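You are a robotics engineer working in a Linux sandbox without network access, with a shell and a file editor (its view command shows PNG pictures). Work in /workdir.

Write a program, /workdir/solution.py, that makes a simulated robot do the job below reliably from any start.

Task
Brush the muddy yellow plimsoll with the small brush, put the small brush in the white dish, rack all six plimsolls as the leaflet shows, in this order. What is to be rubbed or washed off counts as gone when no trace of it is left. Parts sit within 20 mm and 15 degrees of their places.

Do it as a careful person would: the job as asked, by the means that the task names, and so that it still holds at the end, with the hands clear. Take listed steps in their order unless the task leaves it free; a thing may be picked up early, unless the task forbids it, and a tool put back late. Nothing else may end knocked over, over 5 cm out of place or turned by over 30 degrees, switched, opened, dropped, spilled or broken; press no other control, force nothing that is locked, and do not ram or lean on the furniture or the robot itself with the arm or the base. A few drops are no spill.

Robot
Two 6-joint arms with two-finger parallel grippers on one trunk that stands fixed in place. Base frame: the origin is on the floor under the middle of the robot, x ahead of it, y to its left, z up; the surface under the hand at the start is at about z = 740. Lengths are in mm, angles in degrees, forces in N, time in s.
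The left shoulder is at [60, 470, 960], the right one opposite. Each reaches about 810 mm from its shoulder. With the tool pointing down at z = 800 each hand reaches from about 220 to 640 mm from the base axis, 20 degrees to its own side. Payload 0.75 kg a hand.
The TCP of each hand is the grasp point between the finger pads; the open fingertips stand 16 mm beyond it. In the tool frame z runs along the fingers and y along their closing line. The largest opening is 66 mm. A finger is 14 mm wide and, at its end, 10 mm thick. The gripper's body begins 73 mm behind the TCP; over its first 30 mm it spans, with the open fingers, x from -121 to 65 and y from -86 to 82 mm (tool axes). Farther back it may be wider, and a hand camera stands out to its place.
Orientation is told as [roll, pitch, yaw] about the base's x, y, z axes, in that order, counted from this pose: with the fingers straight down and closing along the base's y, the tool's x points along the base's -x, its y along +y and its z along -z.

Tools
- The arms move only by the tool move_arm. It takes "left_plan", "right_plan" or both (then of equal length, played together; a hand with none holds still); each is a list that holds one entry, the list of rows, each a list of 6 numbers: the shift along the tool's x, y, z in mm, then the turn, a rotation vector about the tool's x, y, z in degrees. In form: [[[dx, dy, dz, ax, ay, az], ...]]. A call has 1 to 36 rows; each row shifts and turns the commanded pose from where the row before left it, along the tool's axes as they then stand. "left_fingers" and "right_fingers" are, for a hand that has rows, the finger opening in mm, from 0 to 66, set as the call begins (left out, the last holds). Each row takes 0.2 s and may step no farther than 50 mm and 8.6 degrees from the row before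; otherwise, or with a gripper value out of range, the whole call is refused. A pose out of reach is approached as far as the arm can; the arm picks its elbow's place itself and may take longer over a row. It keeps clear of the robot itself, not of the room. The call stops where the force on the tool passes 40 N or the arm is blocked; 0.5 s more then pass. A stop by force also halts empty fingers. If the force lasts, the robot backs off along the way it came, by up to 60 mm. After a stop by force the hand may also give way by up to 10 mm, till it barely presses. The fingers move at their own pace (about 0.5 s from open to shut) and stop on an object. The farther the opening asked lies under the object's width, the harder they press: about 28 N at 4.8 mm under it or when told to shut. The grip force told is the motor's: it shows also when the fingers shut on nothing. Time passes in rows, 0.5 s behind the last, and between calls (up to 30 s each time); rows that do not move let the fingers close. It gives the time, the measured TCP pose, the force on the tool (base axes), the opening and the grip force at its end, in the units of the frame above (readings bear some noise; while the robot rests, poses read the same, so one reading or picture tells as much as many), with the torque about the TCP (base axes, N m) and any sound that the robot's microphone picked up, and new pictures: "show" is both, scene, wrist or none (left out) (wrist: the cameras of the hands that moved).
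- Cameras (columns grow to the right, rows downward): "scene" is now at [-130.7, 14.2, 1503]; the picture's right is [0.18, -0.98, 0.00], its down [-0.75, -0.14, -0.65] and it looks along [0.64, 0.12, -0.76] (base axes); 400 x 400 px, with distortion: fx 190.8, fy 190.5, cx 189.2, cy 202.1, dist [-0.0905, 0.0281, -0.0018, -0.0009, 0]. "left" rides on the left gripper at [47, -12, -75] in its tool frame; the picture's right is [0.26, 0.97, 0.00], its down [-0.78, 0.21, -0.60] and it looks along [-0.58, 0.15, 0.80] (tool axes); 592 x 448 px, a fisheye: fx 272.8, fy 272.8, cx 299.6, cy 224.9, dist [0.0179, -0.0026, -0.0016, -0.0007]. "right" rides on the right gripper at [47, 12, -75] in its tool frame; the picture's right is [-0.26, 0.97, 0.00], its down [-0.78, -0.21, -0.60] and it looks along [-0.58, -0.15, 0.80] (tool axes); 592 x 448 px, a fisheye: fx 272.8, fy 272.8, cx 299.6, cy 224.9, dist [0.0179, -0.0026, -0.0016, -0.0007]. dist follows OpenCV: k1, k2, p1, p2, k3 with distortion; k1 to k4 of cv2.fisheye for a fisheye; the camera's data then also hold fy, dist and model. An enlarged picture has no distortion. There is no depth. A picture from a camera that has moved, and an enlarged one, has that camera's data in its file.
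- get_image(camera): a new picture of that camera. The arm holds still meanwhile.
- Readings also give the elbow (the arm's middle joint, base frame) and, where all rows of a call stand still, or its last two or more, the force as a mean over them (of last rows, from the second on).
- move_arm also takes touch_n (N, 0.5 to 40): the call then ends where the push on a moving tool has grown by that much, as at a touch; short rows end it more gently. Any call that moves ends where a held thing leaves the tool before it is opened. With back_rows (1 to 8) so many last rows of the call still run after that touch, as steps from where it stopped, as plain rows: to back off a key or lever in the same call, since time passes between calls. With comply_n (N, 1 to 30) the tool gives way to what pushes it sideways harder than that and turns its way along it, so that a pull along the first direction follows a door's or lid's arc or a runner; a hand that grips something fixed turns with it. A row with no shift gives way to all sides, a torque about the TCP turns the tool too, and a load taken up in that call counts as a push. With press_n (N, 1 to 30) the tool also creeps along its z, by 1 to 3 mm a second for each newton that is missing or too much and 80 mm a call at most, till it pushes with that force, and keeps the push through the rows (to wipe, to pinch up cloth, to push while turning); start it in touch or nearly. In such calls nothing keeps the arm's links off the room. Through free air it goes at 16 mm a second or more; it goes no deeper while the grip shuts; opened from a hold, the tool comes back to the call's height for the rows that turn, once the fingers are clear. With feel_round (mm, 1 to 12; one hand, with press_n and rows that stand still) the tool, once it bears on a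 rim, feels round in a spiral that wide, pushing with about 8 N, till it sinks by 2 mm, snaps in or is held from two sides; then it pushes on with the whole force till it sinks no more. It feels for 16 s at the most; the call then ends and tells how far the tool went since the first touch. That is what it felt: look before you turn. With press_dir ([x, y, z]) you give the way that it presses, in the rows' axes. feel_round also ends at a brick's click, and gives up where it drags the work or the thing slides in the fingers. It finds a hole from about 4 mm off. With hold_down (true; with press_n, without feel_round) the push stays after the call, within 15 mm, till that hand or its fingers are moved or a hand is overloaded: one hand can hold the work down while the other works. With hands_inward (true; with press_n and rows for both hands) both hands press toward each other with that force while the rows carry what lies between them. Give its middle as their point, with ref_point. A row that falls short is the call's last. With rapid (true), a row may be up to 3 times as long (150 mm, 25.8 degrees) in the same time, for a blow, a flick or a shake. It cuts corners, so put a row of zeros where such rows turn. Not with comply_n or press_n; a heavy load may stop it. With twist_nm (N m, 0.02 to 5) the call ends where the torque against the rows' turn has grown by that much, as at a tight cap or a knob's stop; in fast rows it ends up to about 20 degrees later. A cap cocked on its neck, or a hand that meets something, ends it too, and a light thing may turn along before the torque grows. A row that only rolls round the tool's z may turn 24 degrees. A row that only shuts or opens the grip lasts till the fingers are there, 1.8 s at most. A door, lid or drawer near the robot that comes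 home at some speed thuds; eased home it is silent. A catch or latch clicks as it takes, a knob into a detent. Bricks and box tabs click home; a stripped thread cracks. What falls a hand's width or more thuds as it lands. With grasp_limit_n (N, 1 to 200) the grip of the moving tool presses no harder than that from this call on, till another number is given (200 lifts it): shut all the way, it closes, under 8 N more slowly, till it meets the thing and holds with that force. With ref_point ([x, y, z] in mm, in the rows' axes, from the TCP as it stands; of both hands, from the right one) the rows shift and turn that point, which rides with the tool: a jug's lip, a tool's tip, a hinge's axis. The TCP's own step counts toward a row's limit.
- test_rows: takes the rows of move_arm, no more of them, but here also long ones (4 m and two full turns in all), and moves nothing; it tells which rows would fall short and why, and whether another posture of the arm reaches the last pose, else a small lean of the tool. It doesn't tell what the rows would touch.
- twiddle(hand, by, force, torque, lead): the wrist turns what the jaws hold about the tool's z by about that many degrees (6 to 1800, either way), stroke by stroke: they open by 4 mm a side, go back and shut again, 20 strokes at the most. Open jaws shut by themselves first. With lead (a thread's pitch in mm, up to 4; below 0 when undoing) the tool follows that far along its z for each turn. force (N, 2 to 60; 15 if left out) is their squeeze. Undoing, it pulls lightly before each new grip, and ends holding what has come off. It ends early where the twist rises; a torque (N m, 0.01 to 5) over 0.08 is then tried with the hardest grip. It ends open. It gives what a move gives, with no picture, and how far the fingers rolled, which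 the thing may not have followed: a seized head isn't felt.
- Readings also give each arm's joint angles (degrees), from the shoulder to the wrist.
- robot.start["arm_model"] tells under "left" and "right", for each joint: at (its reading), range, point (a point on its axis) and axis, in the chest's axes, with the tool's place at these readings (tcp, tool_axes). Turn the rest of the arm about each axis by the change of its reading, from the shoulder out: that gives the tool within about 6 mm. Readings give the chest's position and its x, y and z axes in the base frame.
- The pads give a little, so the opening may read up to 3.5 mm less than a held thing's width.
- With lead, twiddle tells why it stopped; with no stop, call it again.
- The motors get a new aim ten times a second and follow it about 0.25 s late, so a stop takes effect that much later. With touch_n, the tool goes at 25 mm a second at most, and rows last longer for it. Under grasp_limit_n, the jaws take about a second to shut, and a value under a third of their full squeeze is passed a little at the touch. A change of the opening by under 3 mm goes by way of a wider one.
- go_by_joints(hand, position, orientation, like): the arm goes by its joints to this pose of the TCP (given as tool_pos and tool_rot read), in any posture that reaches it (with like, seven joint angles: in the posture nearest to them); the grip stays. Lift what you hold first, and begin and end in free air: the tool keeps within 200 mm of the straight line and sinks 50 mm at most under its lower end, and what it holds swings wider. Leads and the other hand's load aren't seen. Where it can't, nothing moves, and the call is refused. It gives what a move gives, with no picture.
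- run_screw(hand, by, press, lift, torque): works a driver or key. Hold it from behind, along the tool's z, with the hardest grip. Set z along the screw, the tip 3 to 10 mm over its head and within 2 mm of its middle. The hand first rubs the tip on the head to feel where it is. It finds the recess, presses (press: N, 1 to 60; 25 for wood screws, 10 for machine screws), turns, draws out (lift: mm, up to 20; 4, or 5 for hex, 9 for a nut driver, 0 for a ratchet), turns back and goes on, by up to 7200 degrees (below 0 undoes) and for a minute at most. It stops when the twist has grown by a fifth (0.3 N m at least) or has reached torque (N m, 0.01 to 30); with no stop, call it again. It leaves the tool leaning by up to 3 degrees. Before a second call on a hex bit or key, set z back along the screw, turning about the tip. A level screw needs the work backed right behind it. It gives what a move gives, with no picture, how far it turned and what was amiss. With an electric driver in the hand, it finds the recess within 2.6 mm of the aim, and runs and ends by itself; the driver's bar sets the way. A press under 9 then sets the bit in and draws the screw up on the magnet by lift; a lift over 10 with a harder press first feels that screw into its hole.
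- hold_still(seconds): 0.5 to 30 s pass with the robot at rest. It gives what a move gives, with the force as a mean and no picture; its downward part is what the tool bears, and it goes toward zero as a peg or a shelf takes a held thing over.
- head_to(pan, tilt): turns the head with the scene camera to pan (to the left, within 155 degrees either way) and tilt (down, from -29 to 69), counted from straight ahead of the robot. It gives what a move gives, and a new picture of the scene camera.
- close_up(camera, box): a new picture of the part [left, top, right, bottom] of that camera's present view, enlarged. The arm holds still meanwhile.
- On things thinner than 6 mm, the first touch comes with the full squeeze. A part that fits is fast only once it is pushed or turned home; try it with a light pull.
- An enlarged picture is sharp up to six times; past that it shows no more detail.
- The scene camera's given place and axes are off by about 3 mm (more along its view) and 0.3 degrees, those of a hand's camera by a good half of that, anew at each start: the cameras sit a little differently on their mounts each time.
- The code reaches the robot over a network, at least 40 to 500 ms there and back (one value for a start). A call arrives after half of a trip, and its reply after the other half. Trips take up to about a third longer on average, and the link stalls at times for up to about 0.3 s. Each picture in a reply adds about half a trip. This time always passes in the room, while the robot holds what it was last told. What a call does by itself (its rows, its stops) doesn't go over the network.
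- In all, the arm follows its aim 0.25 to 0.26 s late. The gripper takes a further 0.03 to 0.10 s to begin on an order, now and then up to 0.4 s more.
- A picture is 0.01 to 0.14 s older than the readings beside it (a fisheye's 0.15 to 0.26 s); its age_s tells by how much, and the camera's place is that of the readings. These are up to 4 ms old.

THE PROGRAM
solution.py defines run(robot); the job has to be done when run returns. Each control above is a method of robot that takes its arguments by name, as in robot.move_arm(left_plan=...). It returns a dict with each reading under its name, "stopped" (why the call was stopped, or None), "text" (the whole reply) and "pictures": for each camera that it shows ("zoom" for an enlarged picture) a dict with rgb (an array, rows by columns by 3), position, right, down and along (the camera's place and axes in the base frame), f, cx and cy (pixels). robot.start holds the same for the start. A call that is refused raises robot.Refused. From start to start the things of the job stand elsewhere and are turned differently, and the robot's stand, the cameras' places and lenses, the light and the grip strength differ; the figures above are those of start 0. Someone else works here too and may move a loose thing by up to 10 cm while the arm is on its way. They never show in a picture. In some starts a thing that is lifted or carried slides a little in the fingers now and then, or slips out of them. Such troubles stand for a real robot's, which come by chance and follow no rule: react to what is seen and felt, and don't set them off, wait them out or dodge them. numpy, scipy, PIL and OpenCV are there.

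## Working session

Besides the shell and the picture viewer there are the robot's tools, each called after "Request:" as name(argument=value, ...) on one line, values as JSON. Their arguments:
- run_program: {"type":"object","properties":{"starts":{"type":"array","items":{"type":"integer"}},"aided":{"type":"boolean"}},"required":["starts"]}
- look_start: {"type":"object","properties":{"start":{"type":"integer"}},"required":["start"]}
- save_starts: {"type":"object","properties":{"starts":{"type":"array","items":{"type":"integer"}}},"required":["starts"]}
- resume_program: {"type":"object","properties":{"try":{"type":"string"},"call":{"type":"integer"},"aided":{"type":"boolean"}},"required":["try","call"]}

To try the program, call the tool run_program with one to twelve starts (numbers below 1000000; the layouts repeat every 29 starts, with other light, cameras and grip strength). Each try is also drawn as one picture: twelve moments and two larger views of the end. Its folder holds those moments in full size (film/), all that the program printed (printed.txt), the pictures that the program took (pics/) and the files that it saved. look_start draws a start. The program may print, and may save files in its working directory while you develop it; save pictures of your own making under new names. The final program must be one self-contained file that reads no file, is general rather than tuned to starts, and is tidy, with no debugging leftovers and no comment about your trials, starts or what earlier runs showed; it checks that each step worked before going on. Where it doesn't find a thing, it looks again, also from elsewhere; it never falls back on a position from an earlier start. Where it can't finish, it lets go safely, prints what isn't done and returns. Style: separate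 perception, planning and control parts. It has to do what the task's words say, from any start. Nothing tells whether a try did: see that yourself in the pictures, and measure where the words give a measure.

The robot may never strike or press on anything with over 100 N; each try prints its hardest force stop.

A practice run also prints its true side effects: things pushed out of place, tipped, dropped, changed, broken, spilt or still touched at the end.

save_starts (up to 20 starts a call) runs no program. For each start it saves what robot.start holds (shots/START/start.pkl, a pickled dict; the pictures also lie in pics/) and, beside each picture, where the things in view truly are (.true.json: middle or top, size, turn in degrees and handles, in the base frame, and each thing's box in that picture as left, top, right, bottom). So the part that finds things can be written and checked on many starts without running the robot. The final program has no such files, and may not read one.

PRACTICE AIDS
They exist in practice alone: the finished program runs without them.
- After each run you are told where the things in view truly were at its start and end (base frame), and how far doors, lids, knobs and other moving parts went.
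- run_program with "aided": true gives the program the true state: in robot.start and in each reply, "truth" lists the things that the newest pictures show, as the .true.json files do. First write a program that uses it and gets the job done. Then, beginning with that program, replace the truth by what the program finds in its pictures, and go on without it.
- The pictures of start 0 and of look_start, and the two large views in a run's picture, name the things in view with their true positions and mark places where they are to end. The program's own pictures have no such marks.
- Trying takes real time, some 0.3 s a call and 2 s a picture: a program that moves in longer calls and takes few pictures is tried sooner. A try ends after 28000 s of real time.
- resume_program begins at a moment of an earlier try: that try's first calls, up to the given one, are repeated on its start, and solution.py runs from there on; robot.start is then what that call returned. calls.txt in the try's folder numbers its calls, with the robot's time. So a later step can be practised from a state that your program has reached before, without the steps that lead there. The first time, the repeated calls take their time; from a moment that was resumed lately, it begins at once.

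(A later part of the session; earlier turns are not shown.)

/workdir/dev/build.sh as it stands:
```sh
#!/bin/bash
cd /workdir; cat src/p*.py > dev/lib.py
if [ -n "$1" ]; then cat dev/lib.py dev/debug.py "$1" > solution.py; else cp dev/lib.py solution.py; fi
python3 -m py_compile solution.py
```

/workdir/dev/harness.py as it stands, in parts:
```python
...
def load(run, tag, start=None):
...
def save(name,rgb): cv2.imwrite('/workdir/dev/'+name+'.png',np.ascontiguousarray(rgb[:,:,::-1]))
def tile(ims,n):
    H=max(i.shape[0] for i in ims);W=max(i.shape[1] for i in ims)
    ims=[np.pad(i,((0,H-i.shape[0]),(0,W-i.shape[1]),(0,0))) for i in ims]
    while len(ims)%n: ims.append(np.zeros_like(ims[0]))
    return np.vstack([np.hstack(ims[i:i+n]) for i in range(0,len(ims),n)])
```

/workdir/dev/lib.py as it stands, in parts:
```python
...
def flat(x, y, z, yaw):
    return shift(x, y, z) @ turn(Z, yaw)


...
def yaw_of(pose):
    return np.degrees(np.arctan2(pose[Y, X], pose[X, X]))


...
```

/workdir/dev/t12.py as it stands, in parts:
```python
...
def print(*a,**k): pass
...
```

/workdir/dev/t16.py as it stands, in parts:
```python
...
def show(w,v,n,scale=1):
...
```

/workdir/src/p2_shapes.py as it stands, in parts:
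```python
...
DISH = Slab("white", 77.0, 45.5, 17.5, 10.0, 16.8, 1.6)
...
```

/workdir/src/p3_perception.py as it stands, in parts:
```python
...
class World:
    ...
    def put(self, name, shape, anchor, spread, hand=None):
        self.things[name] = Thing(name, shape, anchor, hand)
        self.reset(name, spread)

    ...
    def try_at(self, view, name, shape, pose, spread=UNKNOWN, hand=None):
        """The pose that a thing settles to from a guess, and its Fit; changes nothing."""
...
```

```bash
cd /workdir; cat src/p5_control.py; cat dev/debug.py; cat dev/harness.py; cat dev/t27.py
```

```text
# =============================================================================
# Control: the arms
# =============================================================================

BRISK, CAREFUL, SCRUBBING, CREEPING = 35.0, 14.0, 10.0, 5.0      # mm a row
MOST_ROWS, STILL = 36, [0.0] * 6
SUNK = 10.0     # how far a thing that has slid is taken to hang below its first hold


def between(a, b):
    """Joint angles in small steps from a, exclusive, to b."""
    return np.linspace(a, b, int(abs(b - a).max() / 0.5) + 2)[1:]


class Arm:
    """Turns joint paths into rows, leading each joint by the lag that its friction causes."""

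    def __init__(self, hand):
        self.hand, self.opening, self.opening_sent = hand, FULLY_OPEN, None
        self.learnt = np.zeros((2, 6))

    def lag(self, joints):
        """Command less reading when running forwards and backwards; the shoulder's grows with the reach."""
        reach = np.hypot(*(tool_at(self.hand, joints) - SHOULDER[self.hand])[:2, 3]) / 500
        return self.learnt + [[0.1, 0.35 - 0.7 * reach, 0.15, 0.2, 0.2, 0.2],
                              [-0.1, -0.25 - 1.55 * reach, -0.7, -0.2, -0.25, -0.2]]

    def rest_at(self, stance, stopped):
        """Take the command to be where the arm stands; after a stop that is only roughly so."""
        self.aim, self.aimed, self.run, self.stopped = stance.tool, stance.joints, np.zeros(6), stopped

    def rows(self, stance, path, pace):
        """Rows along the waypoints, of at most `pace` mm each and slowing down at the end."""
        aims, lead, self.run = [self.aimed], self.aimed - stance.joints, np.zeros(6)
        way = np.zeros(6)
        for a, b in zip([stance.joints] + path, path):
            self.run = np.where(self.run * (b - a) < 0, 0, self.run) + b - a
            way = np.where(abs(self.run) > 0.15, np.sign(self.run), way)
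            aims += list(between(a, b) + np.select([way > 0, way < 0], self.lag(b), lead))
        fine = [self.aim] + [tool_at(self.hand, joints) for a, b in zip(aims, aims[1:]) for joints in between(a, b)]
        steps = np.array([gap(a, b) for a, b in zip(fine, fine[1:])])
        done = np.r_[0, np.cumsum(np.maximum(steps[:, 0] / pace, steps[:, 1] / min(7.5, pace / 3)))]
        sizes = np.r_[0.5, np.ones(max(0, int(done[-1]))), 0.5, 0.2]
        rows = []
        for place in np.interp(np.cumsum(sizes) / sizes.sum() * done[-1], done, np.arange(len(fine))):
            k = min(int(place), len(fine) - 2)
            aim = blend(fine[k], fine[k + 1], place - k)
            rows.append(step_between(self.aim, aim).tolist())
            self.aim = aim
        self.aimed = aims[-1]
        return rows

    def learn(self, stance):
        """Joints that have just run some way show their lag in that direction."""
        surplus = self.aimed - stance.joints - self.lag(stance.joints)
        self.learnt = np.clip(self.learnt + np.array([self.run > 0.8, self.run < -0.8]) * surplus / 2, -0.7, 0.7)


class Motion:
    """Moves the hands and keeps the world's record of how they stand."""

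    def __init__(self, robot, world, planner):
        self.robot, self.world, self.planner = robot, world, planner
        self.arms = {hand: Arm(hand) for hand in HANDS}
        self.note(robot.start)
        for hand in HANDS:
            self.take_over(hand)

    def note(self, reply):
        self.reading, self.world.stances = reply, {hand: Stance(reply, hand) for hand in HANDS}

    def take_over(self, hand):
        """Send an arm to where it stands, which makes its commanded pose known."""
        position, orientation, joints = (list(self.reading[f"{hand}_{key}"])
                                         for key in ("tool_pos", "tool_rot", "joint angles"))
        self.arms[hand].rest_at(self.world.stances[hand], stopped=False)
        self.note(self.robot.go_by_joints(hand=hand, position=position, orientation=orientation, like=joints))

    def send(self, hand, rows, **options):
        arm = self.arms[hand]
        for first in range(0, len(rows), MOST_ROWS):
            orders = {f"{hand}_plan": [rows[first:first + MOST_ROWS]]}
            if arm.opening != arm.opening_sent:
                orders[f"{hand}_fingers"] = arm.opening_sent = float(arm.opening)
            reply = self.robot.move_arm(**orders, **options)
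            self.note(reply)
            if reply["stopped"] or "out of reach" in reply["text"]:
                arm.rest_at(self.world.stances[hand], stopped=True)
                raise Trouble(f"the {hand} arm stopped: {reply['stopped'] or 'out of reach'}")
        return reply

    def follow(self, hand, path, pace, free=True):
        """Go along joint waypoints; only moves through free air tell the joints' lag."""
        arm = self.arms[hand]
        self.send(hand, arm.rows(self.world.stances[hand], path, pace) + [STILL] * 2)
        if free and not arm.stopped:
            arm.learn(self.world.stances[hand])

    def travel(self, hand, tool):
        self.follow(hand, self.planner.route(hand, tool, self.arms[hand].opening), BRISK)

    def slide(self, hand, tool, pace=CAREFUL, free=True):
        self.follow(hand, self.planner.line(hand, [tool]), pace, free)

    def settle(self, hand, tool, pace=CAREFUL):
        """Go straight to a pose, and correct once if the hand is not there."""
        for _ in range(2):
            self.slide(hand, tool, pace)
            miss = gap(self.world.tool(hand), tool)[0]
            if miss > 12:
                raise Trouble(f"the {hand} hand is held up {miss:.0f} mm short of its aim")
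            if miss < 3.5:
                return

    def fingers(self, hand, opening):
        self.arms[hand].opening = opening
        self.send(hand, [STILL] * 4)
        return self.world.stances[hand].opening

    def rise(self, hand, but=()):
        """Draw the hand and its load up, sliding out first from under whatever is above them."""
        aside = self.planner.way_up(hand, but)
        if aside is None and self.world.held_by(hand):
            raise Trouble(f"the {self.world.held_by(hand)} can't be lifted from where it is")
        if aside is not None and max(gap(aside, self.world.tool(hand))) > 1:
            self.slide(hand, raised(aside, 1), CREEPING, free=False)
        self.slide(hand, raised(self.world.tool(hand), HOVER))

    def park(self, hand):
        pose = self.planner.out_of_the_way(hand)
        if gap(self.world.tool(hand), pose)[0] > 40:
            self.travel(hand, pose)


# =============================================================================
# Control: the cameras
# =============================================================================

SHAPES = {"rack": RACK, "leaflet": LEAFLET, "dish": DISH, **PLIMSOLLS, "brush": BRUSH}
WORK_AREA = grid((170, 760), (-520, 720), [TABLE_Z])


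class Lookout:
    """Takes pictures and keeps the world up to date with them."""

    def __init__(self, robot, world, planner, motion):
        self.robot, self.world, self.planner, self.motion = robot, world, planner, motion
        self.head = View("scene", robot.start["pictures"]["scene"], world.stances)
        for hand in HANDS:
            camera = View(hand, robot.start["pictures"][hand], world.stances).pose
            world.mounts[hand] = inverse(pose_read(robot.start, hand)) @ camera

    def from_hand(self, hand):
        return self.world.view(hand, self.motion.send(hand, [STILL], show="wrist")["pictures"][hand])

    def zoom(self, whole, points, least):
        """An enlarged square of a camera's picture around the points, at least so many pixels wide."""
        pixels = whole.pixels(carry(inverse(self.world.camera(whole)), points))
        size = np.array(whole.rgb.shape[1::-1])
        side = min(max(least, np.ptp(pixels, axis=0).max()), size.min())
        corner = np.clip((pixels.min(0) + pixels.max(0) - side) / 2, 0, size - side)
        reply = self.robot.close_up(camera=whole.camera, box=[int(v) for v in (*corner, *(corner + side))])
        return self.world.view(whole.camera, reply["pictures"]["zoom"])

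    def close_view(self, point, taken):
        """The sharpest picture of a place from the head; one already taken, if it is well inside that."""
        for view in taken:
            pixel = view.pixels(carry(inverse(self.world.camera(view)), point))
            if abs(pixel / view.rgb.shape[1::-1] - 0.5).max() < 0.24:
                return view
        taken.append(self.zoom(self.head, [point], 66))
        return taken[-1]

    def missing(self):
        return [name for name in SHAPES if name not in self.world.things]

    def rests(self, name):
        """The ways in which a thing may be lying."""
        levels = [TABLE_Z] + ([TABLE_Z + RACK.TOP] if name in (*PLIMSOLLS, "brush") else [])
        return [shift(z=level) for level in levels]

    def find_from_head(self, name, overview, taken):
        world, shape, rests = self.world, SHAPES[name], self.rests(name)
        if shape in (RACK, LEAFLET):
            return world.search(overview, name, shape, rests, 0.5)
        tried = []
        for rest in rests:
            for guess in world.guesses(overview, name, shape, rest):
                view = self.close_view(guess[:3, 3], taken)
                if view not in tried and world.search(view, name, shape, rests, 0.76):
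                    return True
                tried.append(view)
        return False

    def survey(self):
        """From the head: forget what is gone from its place, and seek all that isn't known."""
        world, taken = self.world, []
        for name in [name for name, thing in world.things.items() if thing.shape not in (RACK, LEAFLET)]:
            if not world.things[name].hand:
                world.loosen(name, World.NUDGED)
                if world.observe(self.close_view(world.pose(name)[:3, 3], taken)).lacks(name):
                    world.forget(name)
        if self.missing():
            overview, seen = self.zoom(self.head, WORK_AREA, 100), len(taken)
            for name in self.missing():
                self.find_from_head(name, overview, taken)
            for view in taken[seen:]:
                world.observe(view)

    def seek_in(self, view):
        """Seek all that is missing in a hand's picture."""
        for name in self.missing():
            if name != "leaflet":
                self.world.search(view, name, SHAPES[name], self.rests(name), 0.76)
        return not set(self.missing()) - {"leaflet"}

    def roam(self, hands):
        """Seek what is missing with the hands' cameras: where it last was, then along the rack."""
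        world = self.world
        spots = [world.last_seen[name] for name in self.missing() if name in world.last_seen]
        spots += list(carry(world.pose("rack"), grid((0, -170), (-220, 220, 0, -400, 400), [0])))
        for spot in spots:
            hand = min(hands, key=lambda hand: np.linalg.norm(SHOULDER[hand][:3, 3] - spot))
            self.motion.park(other(hand))
            for tool in self.planner.lookouts(hand, spot):
                self.motion.travel(hand, tool)
                view = self.from_hand(hand)
                world.observe(view)
                if self.seek_in(view):
                    return
        raise Trouble("not found: the " + " and the ".join(self.missing()))

    def calibrate(self, hand):
        """Learn an arm's errors, by looking from three sides at the shoes nearest to it."""
        spots = sorted((self.world.pose(name)[:3, 3] for name in PLIMSOLLS if name in self.world.things),
                       key=lambda spot: np.linalg.norm(spot - SHOULDER[hand][:3, 3]))
        known = 0
        for tool in self.planner.lookouts(hand, np.mean(spots[:3] or [self.world.pose("rack")[:3, 3]], axis=0)):
            self.motion.travel(hand, tool)
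            view = self.from_hand(hand)
            known += bool(self.world.observe(view) if known else self.world.calibrate(view))
        if known < 2:
            raise Trouble(f"the {hand} camera's pictures don't match the head's")

    def check(self, hand, name, needed=True):
        """Look with the hand: a thing, and those near the hand, have to be where they are thought to be."""
        world, view = self.world, self.from_hand(hand)
        fit = world.follow(view, name)
        if world.things[name].hand and fit.share(name) < 0.4:
            world.things[name].loose = True
            raise Trouble(f"the {name} can't be made out in the {hand} hand")
        gone = [key for key, thing in world.things.items() if thing.shape not in (RACK, LEAFLET) and not thing.hand
                and (not fit.shows(key) if key == name and needed else
                     fit.lacks(key) and np.linalg.norm((world.pose(key) - world.tool(hand))[:2, 3]) < 150)]
        if gone:
            for key in gone:
                world.forget(key)
            self.seek_in(view)
            raise Trouble("not where it was: the " + " and the ".join(gone))
        return view

    def mud_from_head(self, name):
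        """How much mud the head's camera sees on a shoe's toe, with the hands out of the way."""
        for hand in HANDS:
            self.motion.park(hand)
        view = self.close_view(self.world.pose(name)[:3, 3], [])
        if not self.world.follow(view, name).shows(name):
            raise Trouble(f"the {name} is not where it was")
        return self.world.mud(view, name)

    def mud(self, hand, name):
        """Find where a shoe has got to, and how much mud there is on its toe: with a hand's camera if it can."""
        world = self.world
        for _ in range(2):
            expected, viewpoint = world.pose(name), self.planner.viewpoint(hand, name)
            if viewpoint is None:
                break
            self.motion.travel(hand, viewpoint)
            whole = self.check(hand, name)
            close = self.zoom(whole, carry(world.pose(name), grid((5, 90), (-40, 40), [27])), 75)
            if world.observe(close).shows(name) and toe_shift(expected, world.pose(name)) < 10:
                return world.mud(close, name)
        return self.mud_from_head(name)


# =============================================================================
# Control: pushing, taking, brushing and leaving
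# =============================================================================

class Handling:
    def __init__(self, world, planner, motion, lookout):
        self.world, self.planner, self.motion, self.lookout = world, planner, motion, lookout
        self.grips, self.widths = {}, {}    # per hand, as the fingers shut

    def push(self, name, push):
        """Come down beside a thing, push it, and see where it has got to."""
        world, motion, hand, before = self.world, self.motion, push.hand, self.world.pose(name)
        motion.arms[hand].opening = push.opening
        motion.travel(hand, raised(push.start, HOVER))
        world.loosen(name, World.NUDGED)
        for height in (48, 0):
            self.lookout.check(hand, name, needed=False)
            if max(gap(before, world.pose(name))) > 4:
< truncated lines 305-317 >
... fingers on it and lift it."""
        world, motion, shape, before = self.world, self.motion, SHAPES[name], self.world.pose(name)
        motion.arms[hand].opening = shape.width + PLAY
        motion.travel(hand, raised(before @ grasp, HOVER))
        world.loosen(name, World.NUDGED)
        for height in (38, 0):
            self.lookout.check(hand, name)
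            if max(gap(before, world.pose(name))) > 8:
                raise Trouble(f"the {name} lies otherwise than was thought")
            motion.settle(hand, raised(world.pose(name) @ grasp, height))
        pose, width = world.pose(name), motion.fingers(hand, 0)
        if abs(width - shape.width) > 9:
            raise Trouble(f"the fingers shut to {width:.0f} mm on the {name}")
        self.grips[hand], self.widths[hand] = inverse(world.tool(hand)) @ pose, width
        world.put(name, shape, self.grips[hand], World.IN_HAND, hand)
        motion.rise(hand)
        self.check_hold(hand, name, 3)

    def check_hold(self, hand, name, play):
        """Look at a held thing; the fingers must not have shut by more than some play since they took it."""
        if self.world.stances[hand].opening < self.widths[hand] - play:
            self.world.things[name].loose = True
            raise Trouble(f"the {name} has slid in the {hand} hand")
        self.lookout.check(hand, name)

    def tool_for(self, name, place):
        return place.where(self.world) @ inverse(self.world.grip(name))

    def lower(self, hand, name, place, heights):
        """Bring a held thing over a place and down by stages, looking before each."""
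        for height in heights:
            self.check_hold(hand, name, 6)
            self.motion.settle(hand, raised(self.tool_for(name, place), height))

    def let_go(self, hand):
        """Open the fingers a little and draw them up."""
        world, name = self.world, self.world.held_by(hand)
        pose = world.pose(name)
        self.motion.fingers(hand, min(FULLY_OPEN, world.stances[hand].opening + 12))
        world.put(name, SHAPES[name], flat(*pose[:3, 3], yaw_of(pose)), World.LET_GO)
        self.motion.slide(hand, raised(world.tool(hand), HOVER))

    def place(self, hand, name, place):
        self.motion.travel(hand, raised(self.tool_for(name, place), HOVER))
        self.lower(hand, name, place, (30, 7))
        self.motion.slide(hand, raised(self.tool_for(name, place), -1), CREEPING, free=False)
        self.let_go(hand)
        self.lookout.check(hand, name)

    def scrub(self, hand, place, depth):
        """Bear on a place with the bristles and go to and fro; the soft joints turn depth into force."""
        self.motion.travel(hand, raised(self.tool_for("brush", place), 40))
        self.lower(hand, "brush", place, [12])
        tool, along = raised(self.tool_for("brush", place), -depth), place.where(self.world)[:3, X] * STROKE
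        self.motion.slide(hand, tool, CREEPING, free=False)
        self.world.loosen(place.base, World.SHOVED)
        strokes = [shift(*along * side) @ tool for side in (1, -1) * 3 + (0,)]
        self.motion.follow(hand, self.planner.line(hand, strokes), SCRUBBING, free=False)
        self.motion.slide(hand, raised(tool, depth + 40))

    def set_down(self, hand):
        """Lower what the hand holds till it lands, and let go; a thing that has swung levels itself."""
        name = self.world.held_by(hand)
        self.motion.slide(hand, raised(self.world.tool(hand), -self.planner.headroom(hand)), SCRUBBING, free=False)
        self.let_go(hand)
        self.world.forget(name)

    def rescue(self, hand, name):
        """Get a thing that may fall onto the table, by the shortest way and without relying on pictures."""
        world = self.world
        world.things[name] = Thing(name, SHAPES[name], self.grips[hand] @ shift(z=-SUNK), hand, loose=True)
        world.reset(name, World.IN_HAND)
        if world.pose(name)[Z, 3] - self.planner.headroom(hand) > TABLE_Z + 10:
            place = self.planner.place_nearby(name)
            if place:
                self.motion.travel(hand, raised(self.tool_for(name, place), HOVER))
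        self.set_down(hand)

    def set_aside(self, hand):
        """Put what the hand holds down in a free place nearby."""
        name = self.world.held_by(hand)
        place = self.planner.place_nearby(name) if name else None
        if place:
            self.place(hand, name, place)
        elif name:
            self.set_down(hand)

    def withdraw(self, hand):
        """After trouble: see to what the hand has lost or is losing, free the fingers, and get clear."""
        world, motion, name = self.world, self.motion, self.world.held_by(hand)
        if name and world.stances[hand].opening < 15:
            print(f"the {name} has slipped out of the {hand} hand")
            world.forget(name)
        elif name and world.things[name].loose:
            self.rescue(hand, name)
        elif name and self.planner.way_up(hand) is None:
            self.set_down(hand)
        name, opening = world.held_by(hand), world.stances[hand].opening
        if not name and motion.arms[hand].opening < opening - 3:
            motion.fingers(hand, min(FULLY_OPEN, opening + 12))
        if self.planner.obstacles([name]).clearance(world.tool(hand), self.planner.bulk(hand, opening), 40) < 35:
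            motion.rise(hand)
        if motion.arms[hand].stopped:
            motion.take_over(hand)

# ---- development only
import pickle, time
def overlay(world, view, scale=2, names=None):
    im = cv2.resize(view.rgb, None, fx=scale, fy=scale)
    m = cv2.resize(view.covered, None, fx=scale, fy=scale) > 0.5
    im[m] = im[m] * 0.7 + np.array([0, 0, 60])
    for name in names or world.things:
        local = world.seen_from(view, [name], world.values)[0]
        for tint, p, o, a in world.things[name].shape.edges(inverse(local)[:3, 3]):
            q = carry(local, p)
            for uv in view.pixels(q[unit(q)[:, 2] > 0.2]):
                cv2.circle(im, tuple(np.clip(np.round((uv + .5) * scale - .5), -999, 9999).astype(int)), 1, (0, 255, 0), -1)
    return im

np.set_printoptions(precision=1, suppress=True, linewidth=200)
class Spy:
    """Wraps the robot: logs calls."""
    def __init__(self, robot):
        self.robot, self.start, self.Refused, self.log, self.truth = robot, robot.start, robot.Refused, [], {}
    def __getattr__(self, name):
        def call(**k):
            r = getattr(self.robot, name)(**k)
            self.n = len(self.log) + 1
            self.log.append((name, k, r))
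            for t in r.get('truth', []) or []:
                if 'centre' in t: self.truth[t['name'].replace('muddy', 'left')] = t
            if name == 'move_arm':
                h = 'left' if 'left_plan' in k else 'right'
                print(f"  #{self.n} t{r['t']:.0f} {h} rows {len(k[h+'_plan'][0])} pos {r[h+'_tool_pos']} F {r[h+'_ft_force']} w {r[h+'_gripper_width']} g {r[h+'_grasp_force']}", r['stopped'] or '', *[l for l in r['text'].splitlines() if 'sound' in l or 'reach' in l])
            return r
        return call
def dump(world, view, tag):
    state = dict(values=world.values, spread=world.spread, slots=world.slots, things={n: (t.anchor, t.hand) for n, t in world.things.items()},
                 stances={h: s.__dict__ for h, s in world.stances.items()})
    if view is not None:
        state['view'] = {k: v for k, v in view.__dict__.items() if k not in ('tints', 'rgb', 'covered', 'stances')}
        state['view_stances'] = {h: s.__dict__ for h, s in view.stances.items()}
        state['rgb'] = cv2.imencode('.jpg', view.rgb, [cv2.IMWRITE_JPEG_QUALITY, 97])[1]
        state['covered'] = cv2.imencode('.png', view.covered.astype(np.uint8))[1]
    pickle.dump(state, open(tag + '.pkl', 'wb'))
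_obs = World.observe
_count = [0]
def _observe(self, view, *a, **k):
    fit = _obs(self, view, *a, **k)
    _count[0] += 1
    print(f"  obs {_count[0]} {view.camera}", ' '.join(f"{''.join(w[0] for w in n.split()) if ' ' in n else n}:{a}/{b}" for n, (a, b) in fit.counts.items() if b > 10),
          *[f"grip {step_between(t.anchor, self.grip(n))}" for n, t in self.things.items() if t.hand])
    cv2.imwrite(f'obs{_count[0]:03d}.jpg', overlay(self, view, 1)[:, :, ::-1])
    dump(self, view, f'obs{_count[0]:03d}')
    return fit
World.observe = _observe
_follow = Motion.follow
def _fo(self, hand, path, *a, **k):
    _follow(self, hand, path, *a, **k)
    s = self.world.stances[hand]; arm = self.arms[hand]
    with np.printoptions(precision=2):
        print('     miss', (tool_at(hand, s.joints) - tool_at(hand, path[-1]))[:3, 3].round(1), 'q', s.joints.round(), 'run', arm.run.round(1), 'lag', arm.aimed - s.joints)
Motion.follow = _fo
LAGS = []
_learn = Arm.learn
def _le(self, stance):
    LAGS.append((self.hand, stance.joints, self.run.copy(), self.aimed - stance.joints, self.opening)); pickle.dump(LAGS, open('lags.pkl', 'wb'))
    _learn(self, stance)
Arm.learn = _le
def rectify(world, view, name, scale=8):
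    """The toe of a shoe seen from straight above."""
    shape = world.things[name].shape
    P = shape.surface(8, 14, 200, 200)[0].reshape(-1, 3)
    from scipy.interpolate import griddata
    xs, ys = np.meshgrid(np.arange(20, 78, 1 / scale), np.arange(29, -29, -1 / scale))
    z = griddata(P[::7, :2], P[::7, 2], (xs, ys), fill_value=12)
    return sample(view.rgb, view.pixels(carry(world.seen_from(view, [name], world.values)[0], np.stack([xs, ys, z], -1))))

def short(n): return ''.join(w[0] for w in n.split()) if ' ' in n else n
def desc(p): return f"({p[0,3]:.0f},{p[1,3]:.0f},{p[2,3]-740:.0f} y{yaw_of(p):.0f} t{tilt_of(p):.0f})"
def wrap(cls, name, before=None, after=None):
    orig = getattr(cls, name)
    def f(self, *a, **k):
        t0 = time.process_time()
        if before: before(self, *a, **k)
        r = orig(self, *a, **k)
        if after: after(self, r, time.process_time() - t0, *a, **k)
        return r
    setattr(cls, name, f)
wrap(Planner, 'next_leg', after=lambda s, l, t, n, g: print(f"LEG {short(n)} from {desc(s.world.pose(n))} {l.hand} cost {l.cost:.1f} final {l.final} to {desc(l.place.where(s.world))} grasp x {l.grasp[0,3]:.0f} axis {l.grasp[:3,2]} [{t:.0f}s]" if l.hand else "LEG none"))
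wrap(PushPlanner, 'plan', after=lambda s, p, t: print("PUSH", p and f"{p.hand} open {p.opening} {p.start[:3,3]} -> {p.end[:3,3]} axis {p.start[:3,2].round(2)} from {desc(s.chart.frame @ flat(0,0,0,np.degrees(s.state[2])))} expect {desc(p.outcome)} [{t:.0f}s]"))
wrap(Handling, 'push', after=lambda s, r, t, n, p: print("PUSHED to", n in s.world.things and desc(s.world.pose(n))))
wrap(Handling, 'place', after=lambda s, r, t, h, n, p: print("PLACED", short(n), step_between(p.where(s.world), s.world.pose(n))))
wrap(Job, 'take_stock', after=lambda s, r, t: print("STOCK", *[short(n) + desc(s.world.pose(n)) for n in s.world.things]))
_toes = []
def _mud(s, r, t, v, n):
    print(f"MUD {r:.2f} {short(n)} {v.camera} at {desc(s.pose(n))}")
    _toes.append(rectify(s, v, n)); cv2.imwrite('toe.png', np.hstack(_toes)[:, :, ::-1])
wrap(World, 'mud', after=_mud)
def _srch(s, r, t, v, n, *a):
    _count[1] += 1
    print(f"  search {_count[1]} {v.camera} {short(n)}", desc(s.pose(n)) if r else 'none', f'[{t:.1f}s]')
    if not r: dump(s, v, f'srch{_count[1]:03d}')
_count.append(0)
wrap(World, 'search', after=_srch)
wrap(World, 'search_near', after=lambda s, r, t, v, n, l: print(f"NEAR obs{_count[0]} {short(n)} least {l:.2f} {r} {desc(s.pose(n))} [{t:.1f}s]"))
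_run = run
def run(robot):
    t0 = time.process_time()
    _run(Spy(robot))
    print('CPU', time.process_time() - t0)
wrap(Planner, 'brushing_stop', after=lambda s, r, t, n: print("STOP", r and desc(r.where(s.world)), f'[{t:.0f}s]'))
wrap(Handling, 'scrub', before=lambda s, h, p, d: print(f"SCRUB {h} depth {d} bearing {yaw_of(p.pose):.0f} contact {p.contact} hold {inverse(s.world.grip('brush'))[0,3]:.0f}"))
import sys,time,pickle,json; sys.path.insert(0,'/workdir/dev')
exec(open('/workdir/dev/lib.py').read())
np.set_printoptions(precision=1,suppress=True,linewidth=190)
LAY=pickle.load(open('/workdir/dev/layouts.pkl','rb'))
def stance(hand,tool,opening=66):
    s=Stance.__new__(Stance);s.tool=tool;s.joints=joints_for(hand,tool);s.opening=opening;s.remainder=np.eye(4);return s
def make(s):
    w=World();w.stances={h:stance(h,PARKED[h]) for h in HANDS}
    for n,p in LAY[s].items():
        if n=='leaflet': p=p.copy();p[0,3]=max(p[0,3],LAY[s]['rack'][0,3]+92)
        w.put(n,SHAPES[n],p,w.FOUND)
    w.note_ground()
    return w,Planner(w)

import glob
def rundir(run, start=None):
    return sorted(glob.glob(f'/workdir/runs/{run:03d}_start{"*" if start is None else start}'))[0]
def load(run, tag, start=None):
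    st=pickle.load(open(f"{rundir(run,start)}/{tag if isinstance(tag,str) else 'obs%03d'%tag}.pkl",'rb'))
    def S(d):
        s=Stance.__new__(Stance);s.__dict__.update(d);return s
    w=World();w.values,w.spread,w.slots=st['values'],st['spread'],st['slots']
    w.things={n:Thing(n,SHAPES[n],a,h) for n,(a,h) in st['things'].items()}
    w.stances={h:S(d) for h,d in st['stances'].items()}
    v=None
    if 'view' in st:
        v=View.__new__(View);v.__dict__.update(st['view']);v.stances={h:S(d) for h,d in st['view_stances'].items()}
        v.rgb=cv2.imdecode(st['rgb'],1);v.covered=cv2.imdecode(st['covered'],0).astype(np.float32);v.tints=tints_of(v.rgb,w.table_colour(v))
    return w,v
def overlay(world, view, scale=2, names=None):
    im = cv2.resize(view.rgb, None, fx=scale, fy=scale)
    for name in names or world.things:
        local = world.seen_from(view, [name], world.values)[0]
        for tint, p, o, a in world.things[name].shape.edges(inverse(local)[:3, 3]):
            q = carry(local, p)
            for uv in view.pixels(q[unit(q)[:, 2] > 0.2]):
                cv2.circle(im, tuple(np.clip(np.round((uv + .5) * scale - .5), -999, 9999).astype(int)), 1, (0, 255, 0), -1)
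    return im
def save(name,rgb): cv2.imwrite('/workdir/dev/'+name+'.png',np.ascontiguousarray(rgb[:,:,::-1]))
def tile(ims,n):
    H=max(i.shape[0] for i in ims);W=max(i.shape[1] for i in ims)
    ims=[np.pad(i,((0,H-i.shape[0]),(0,W-i.shape[1]),(0,0))) for i in ims]
    while len(ims)%n: ims.append(np.zeros_like(ims[0]))
    return np.vstack([np.hstack(ims[i:i+n]) for i in range(0,len(ims),n)])
exec(open('/workdir/dev/harness.py').read())
for tag,name in [('obs053','dish'),('obs065','dish'),('srch015','dish'),('obs061','dish')]:
    w,v=load(24,tag,31)
    for n in ('dish',): w.things.pop(n,None)
    if tag=='obs053': w.things.pop('brush',None)
    t0=time.time()
    for g_ in w.guesses(v,name,DISH,shift(z=740)):
        pose,fit=w.try_at(v,name,DISH,g_)
        print(tag,pose[:3,3],yaw_of(pose).round(),fit.counts,w.vacant(name,DISH,pose,7),[v.score([m],(inverse(w.camera(v))@pose)[None]) for m in DISH.marks],time.time()-t0)
w,v=load(24,19,30);print(w.observe(v).counts)
w,v=load(24,30,30);print(w.observe(v).counts)
```

```bash
cd /workdir; export OMP_NUM_THREADS=1; ./dev/build.sh dev/e0.py; sed -n 300,322p src/p5_control.py; cat dev/t16.py; cat dev/sub.py; cat dev/log.sh; ./dev/log.sh 024_start31 160 | head -120
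```

```text
        motion.travel(hand, raised(push.start, HOVER))
        world.loosen(name, World.NUDGED)
        for height in (48, 0):
            self.lookout.check(hand, name, needed=False)
            if max(gap(before, world.pose(name))) > 4:
                return
            motion.settle(hand, raised(push.start, height))
        motion.slide(hand, push.end, CREEPING, free=False)
        world.put(name, SHAPES[name], push.outcome, World.UNKNOWN)
        motion.slide(hand, blend(push.end, push.start, min(1, 5 / gap(push.end, push.start)[0])), CREEPING, free=False)
        motion.rise(hand, [name])
        world.forget(name)
        motion.fingers(hand, FULLY_OPEN)
        if not self.lookout.seek_in(self.lookout.from_hand(hand)):
            self.lookout.roam([hand])

    def pick(self, hand, name, grasp):
        """Come down on a thing, looking on the way, shut the fingers on it and lift it."""
        world, motion, shape, before = self.world, self.motion, SHAPES[name], self.world.pose(name)
        motion.arms[hand].opening = shape.width + PLAY
        motion.travel(hand, raised(before @ grasp, HOVER))
        world.loosen(name, World.NUDGED)
        for height in (38, 0):
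exec(open('/workdir/dev/harness.py').read())
def show(w,v,n,scale=1):
    im=cv2.resize(v.rgb,None,fx=scale,fy=scale)
    local=w.seen_from(v,[n],w.values)[0]
    for tint,p,o,a in w.things[n].shape.edges(inverse(local)[:3,3]):
        ins,found,px,nr=v.find_edges(tint,carry(local,p),o@local[:3,:3].T,a@local[:3,:3].T,4)
        at=v.pixels(carry(local,p))
        for q,i,f in zip(at,ins,found):
            if i: cv2.circle(im,tuple(np.round(q*scale).astype(int)),2,(0,255,0) if f else (255,0,0),-1)
    return im
if __name__=='__main__':
  ims=[]
  for run,start in ((21,27),(18,0)):
    for f in sorted(glob.glob(rundir(run,start)+'/obs*.pkl'))[15:110:2]:
        w,v=load(run,f[-10:-4],start)
        for n,t in w.things.items():
            if t.hand and n in PLIMSOLLS and v.camera==t.hand:
                fit=w.fit(v,[n],(4,))
                if fit.share(n)<0.78:
                    im=show(w,v,n)[:,120:500];cv2.putText(im,f'{run} {f[-7:-4]} {fit.counts[n]}',(3,14),0,.5,(255,255,0));ims.append(im)
  save('m',tile(ims[:10],5))
def sub(path, old, new, count=1):
    s = open(path).read()
    assert s.count(old) >= 1, (path, old)
    open(path, 'w').write(s.replace(old, new) if count == 0 else s.replace(old, new, count))
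g='src/p1_geometry.py'; sh='src/p2_shapes.py'; w='src/p3_perception.py'; p='src/p4a_planning.py'; b='src/p4b_pushing.py'; c='src/p5_control.py'; j='src/p6_job.py'
#!/bin/bash
for d in /workdir/runs/$1*; do echo "== $d"; grep -vE "^  (#|obs|   miss|search [0-9]+ scene)" $d/printed.txt | cut -c1-${2:-200}; done
== /workdir/runs/024_start31
STOCK rack(529,196,-0 y-0 t0) leaflet(693,180,0 y-7 t0) dish(423,-257,-0 y1 t0) lrp(339,-147,0 y-9 t0) rrp(357,392,-0 y179 t0) lyp(345,163,0 y173 t0) ryp(357,24
MUD 3.11 lyp scene at (345,162,0 y173 t0)
MUD 0.12 ryp scene at (357,248,0 y177 t0)
STOP (325,150,0 y-135 t0) [10s]
LEG lyp from (345,162,0 y173 t0) left cost 0.6 final True to (325,150,0 y-135 t0) grasp x -25 axis [ 0.  0. -1.] [0s]
PLACED lyp [-1.9  1.2  0.9  0.  -0.1  0.4]
LEG brush from (499,-134,0 y-0 t0) right cost 2.0 final True to (290,113,30 y135 t11) grasp x 0 axis [ 0.3  0.  -0.9] [1s]
trouble: the right camera can't get a clear view of the left yellow plimsoll
STOCK rack(529,195,0 y-0 t0) leaflet(693,180,0 y-7 t0) dish(423,-258,-0 y1 t0) lrp(339,-147,-0 y-10 t0) rrp(357,392,-0 y179 t0) lyp(326,150,1 y-134 t0) ryp(357,
MUD 3.07 lyp right at (326,149,1 y-134 t0)
SCRUB right depth 3.5 bearing -104 contact -12.0 hold -3
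MUD 3.06 lyp right at (327,149,1 y-135 t0)
SCRUB right depth 5.0 bearing -76 contact 0.0 hold -3
trouble: the right camera can't get a clear view of the left yellow plimsoll
STOCK rack(529,195,0 y-0 t0) leaflet(692,180,0 y-6 t0) dish(423,-257,-0 y1 t0) lrp(339,-147,-0 y-10 t0) rrp(357,392,-0 y179 t0) lyp(327,153,1 y-136 t0) ryp(357,
SCRUB right depth 5.0 bearing -104 contact -12.0 hold -2
MUD 0.15 lyp right at (328,153,1 y-137 t0)
SCRUB right depth 5.0 bearing -104 contact -12.0 hold -3
MUD 0.14 lyp right at (328,153,1 y-137 t0)
LEG brush from (343,105,108 y120 t10) right cost 0.0 final True to (423,-257,4 y-179 t1) grasp x -3 axis [ 0.4 -0.1 -0.9] [0s]
NEAR obs53 brush least 0.62 False (424,-257,4 y-179 t0) [0.6s]
  search 13 right dish (211,-15,-0 y-40 t0) [1.1s]
  search 14 right brush (427,-277,-0 y-6 t0) [0.8s]
trouble: not where it was: the dish and the brush
  search 16 right dish none [1.1s]
  search 17 right dish none [1.0s]
  search 18 right dish (684,43,0 y-92 t0) [1.0s]
STOCK rack(529,196,-0 y-0 t0) leaflet(691,180,0 y-5 t1) lrp(339,-147,-0 y-10 t0) rrp(357,392,-0 y179 t0) lyp(327,154,1 y-137 t0) ryp(357,248,0 y177 t0) lbp(334,
LEG brush from (430,-279,0 y-7 t0) right cost 0.3 final False to (350,-75,0 y0 t0) grasp x 0 axis [-0.  0. -1.] [2s]
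PLACED brush [-1.9  0.2 -1.2 -0.1  0.1 -0.4]
LEG brush from (348,-75,-1 y-0 t0) right cost 0.3 final False to (350,-75,0 y-0 t0) grasp x 0 axis [-0.  0. -1.] [3s]
PLACED brush [-1.6 -0.2 -1.2 -0.1  0.1 -0.7]
LEG brush from (349,-75,-1 y-1 t0) right cost 0.3 final False to (350,-75,0 y-0 t0) grasp x 0 axis [-0.  0. -1.] [3s]
PLACED brush [-0.1  0.2 -1.  -0.1  0.1 -0.9]
LEG brush from (350,-75,-1 y-1 t0) right cost 0.3 final False to (350,-75,0 y-0 t0) grasp x 0 axis [-0.  0. -1.] [3s]
PLACED brush [-1.1  0.5 -0.8 -0.1  0.  -0.8]
trouble: the brush gets no nearer to its place
STOCK rack(529,196,-0 y-0 t0) leaflet(691,179,0 y-6 t1) lrp(338,-147,-0 y-10 t0) rrp(357,392,-0 y179 t0) lyp(327,154,1 y-136 t1) ryp(357,248,0 y177 t0) lbp(333,
LEG brush from (349,-75,-1 y-1 t0) right cost 0.4 final False to (350,-75,0 y0 t0) grasp x 0 axis [ 0.  0. -1.] [3s]
PLACED brush [-0.2  1.5  1.1  0.   0.1 -0.6]
LEG brush from (350,-73,1 y-1 t0) right cost 0.3 final False to (350,-75,0 y0 t0) grasp x 0 axis [ 0.  0. -1.] [3s]
PLACED brush [-0.  -0.5 -0.1  0.  -0.1 -1. ]
LEG brush from (350,-75,-0 y-1 t0) right cost 0.3 final False to (350,-75,0 y-0 t0) grasp x 0 axis [ 0.  0. -1.] [2s]
PLACED brush [ 0.1 -0.9 -0.3  0.  -0.1 -0.6]
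LEG brush from (350,-76,-0 y-1 t0) right cost 0.4 final False to (350,-75,0 y0 t0) grasp x 0 axis [ 0.  0. -1.] [3s]
PLACED brush [-0.7  0.4 -0.3 -0.  -0.1 -0.3]
trouble: the brush gets no nearer to its place
STOCK rack(529,196,-0 y-0 t0) leaflet(689,181,0 y-7 t1) lrp(338,-147,0 y-10 t0) rrp(357,392,-0 y179 t0) lyp(328,154,1 y-136 t1) ryp(357,248,0 y177 t0) lbp(333,1
LEG brush from (349,-74,-0 y-0 t0) right cost 1.0 final False to (350,-75,0 y-0 t0) grasp x 0 axis [ 0.3  0.  -0.9] [3s]
PLACED brush [ 1.4  1.9 -0.8 -0.  -0.1 -1. ]
LEG brush from (351,-73,-1 y-1 t0) right cost 1.0 final False to (350,-75,0 y-0 t0) grasp x 0 axis [ 0.3  0.  -0.9] [3s]
PLACED brush [-0.6  0.8 -0.5 -0.  -0.  -0.3]
LEG brush from (349,-74,-0 y-0 t0) right cost 1.0 final False to (350,-75,0 y-0 t0) grasp x 0 axis [ 0.3  0.  -0.9] [3s]
PLACED brush [-0.   0.9 -0.6 -0.  -0.  -1.7]
LEG brush from (350,-74,-0 y-2 t0) right cost 1.0 final False to (350,-75,-0 y-0 t0) grasp x 0 axis [ 0.3  0.  -0.9] [2s]
PLACED brush [-0.   0.7 -0.6 -0.1 -0.  -0.9]
trouble: the brush gets no nearer to its place
STOCK rack(529,196,-0 y-0 t0) leaflet(690,180,0 y-7 t1) lrp(338,-147,0 y-10 t0) rrp(357,392,-0 y179 t0) lyp(327,154,1 y-136 t1) ryp(357,248,0 y177 t0) lbp(334,1
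LEG brush from (350,-74,-0 y-1 t0) left cost 1.5 final False to (350,-75,0 y-22 t0) grasp x 0 axis [ 0.3  0.  -0.9] [3s]
NEAR obs163 brush least 0.62 True (298,-74,-1 y-1 t0) [0.6s]
trouble: the brush lies otherwise than was thought
STOCK rack(529,196,-0 y-0 t0) leaflet(690,180,0 y-7 t1) lrp(338,-147,0 y-10 t0) rrp(357,392,-0 y179 t0) lyp(328,154,1 y-136 t1) ryp(357,248,0 y177 t0) lbp(333,1
LEG brush from (298,-74,-1 y-1 t0) right cost 1.5 final False to (500,-150,0 y-180 t0) grasp x 15 axis [-0.2  0.  -1. ] [2s]
PLACED brush [-0.5 -2.5  1.2  0.  -0.3 -1. ]
LEG brush from (501,-148,1 y179 t0) right cost 0.4 final False to (500,-150,0 y-180 t0) grasp x 0 axis [ 0.  0. -1.] [3s]
PLACED brush [ 0.5 -0.5 -1.2  0.1 -0.1 -0.3]
LEG brush from (500,-150,-1 y180 t0) right cost 0.4 final False to (500,-150,0 y-180 t0) grasp x 0 axis [ 0.  0. -1.] [3s]
PLACED brush [ 0.5  0.2 -1.1  0.1 -0.1 -1.4]
LEG brush from (500,-150,-1 y179 t0) right cost 0.4 final False to (500,-150,0 y-180 t0) grasp x 0 axis [ 0.  0. -1.] [3s]
PLACED brush [-2.4 -2.  -1.   0.1 -0.  -1.1]
trouble: the brush gets no nearer to its place
STOCK rack(529,196,0 y-0 t0) leaflet(690,180,0 y-7 t1) lrp(338,-147,0 y-10 t0) rrp(357,392,0 y179 t0) lyp(328,154,1 y-136 t1) ryp(357,248,0 y177 t0) lbp(334,18,
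LEG brush from (502,-148,-1 y178 t0) right cost 0.4 final False to (500,-150,-0 y-180 t0) grasp x 0 axis [-0.  0. -1.] [2s]
PLACED brush [ 0.   0.1  0.1  0.   0.1 -0.8]
LEG brush from (500,-150,0 y179 t0) right cost 0.4 final False to (500,-150,0 y-180 t0) grasp x 0 axis [-0.  0. -1.] [2s]
trouble: the brush has slid in the right hand
the brush has slipped out of the right hand
  search 22 right brush none [0.5s]
  search 23 right brush none [0.4s]
  search 24 right brush none [0.5s]
  search 25 right brush none [0.5s]
  search 26 right brush none [0.4s]
  search 27 right brush (502,-82,0 y-2 t0) [0.5s]
STOCK rack(529,196,0 y-0 t0) leaflet(688,179,0 y-6 t1) lrp(338,-147,0 y-10 t0) rrp(357,392,0 y179 t0) lyp(327,154,1 y-136 t1) ryp(357,247,0 y177 t0) lbp(333,18,
PUSH right open 0 [439.8 -85.7 774.9] -> [ 473.6 -119.7  774.9] axis [ 0.   0.5 -0.9] from (502,-82,0 y-2 t0) expect (530,-92,0 y21 t0) [27s]
NEAR obs228 brush least 0.62 False (502,-82,0 y-2 t0) [0.6s]
NEAR obs229 brush least 0.62 False (502,-82,0 y-2 t0) [0.5s]
  search 28 right brush none [0.5s]
  search 29 right brush none [0.6s]
  search 30 right brush none [0.4s]
  search 31 right brush none [0.4s]
  search 32 right brush none [0.5s]
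  search 33 right brush none [0.4s]
  search 34 right brush none [0.5s]
  search 35 right brush none [0.5s]
  search 36 right brush none [0.5s]
  search 37 right brush none [0.5s]
  search 38 right brush none [0.5s]
  search 39 right brush none [0.4s]
  search 40 right brush none [0.4s]
  search 41 right brush none [0.3s]
  search 42 right brush none [0.4s]
  search 43 right brush none [0.5s]
  search 44 right brush none [0.6s]
  search 45 right brush none [0.0s]
  search 46 right brush (534,-91,0 y2 t0) [0.6s]
PUSHED to (534,-91,0 y2 t0)
PUSH right open 57 [ 464.2 -137.2  764. ] -> [ 493.9 -166.9  764. ] axis [ 0.3 -0.  -1. ] from (534,-91,0 y2 t0) expect (547,-96,0 y20 t0) [30s]
NEAR obs248 brush least 0.79 False (535,-89,0 y3 t0) [0.6s]
  search 47 right brush none [0.3s]
  search 48 right brush none [0.5s]
  search 49 right brush none [0.4s]
  search 50 right brush none [0.3s]
  search 51 right brush none [0.5s]
  search 52 right brush none [0.5s]
  search 53 right brush none [0.5s]
  search 54 right brush none [0.5s]
  search 55 right brush none [0.5s]
  search 56 right brush (549,-91,-0 y9 t0) [0.6s]
```

```bash
cd /workdir; export OMP_NUM_THREADS=1; cat > dev/t28.py <<'E'
__name__='x'
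exec(open('/workdir/dev/t16.py').read())
ims=[]
for tag in ['obs053','obs061','obs065']:
    w,v=load(24,tag,31)
    pose,fit=w.try_at(v,'dish',DISH,flat(426,-275,740,0))
    w.put('dish',DISH,pose,w.FOUND)
    print(tag,pose[:3,3],yaw_of(pose),fit.counts,'brush' in w.things)
    im=show(w,v,'dish');ims.append(im);ims.append(np.repeat((v.tints['white']*255).astype(np.uint8)[...,None],3,2))
save('m',tile(ims,2))
E
python3 dev/t28.py
```

```text
obs053 [ 427.2 -273.5  740. ] -0.4798692643122442 {'dish': (42, 42)} True
obs061 [ 425.  -272.7  740. ] -0.6617685786801744 {'dish': (94, 94)} True
obs065 [ 425.9 -275.   740. ] 0.004405818166764266 {'dish': (1, 1)} True
```

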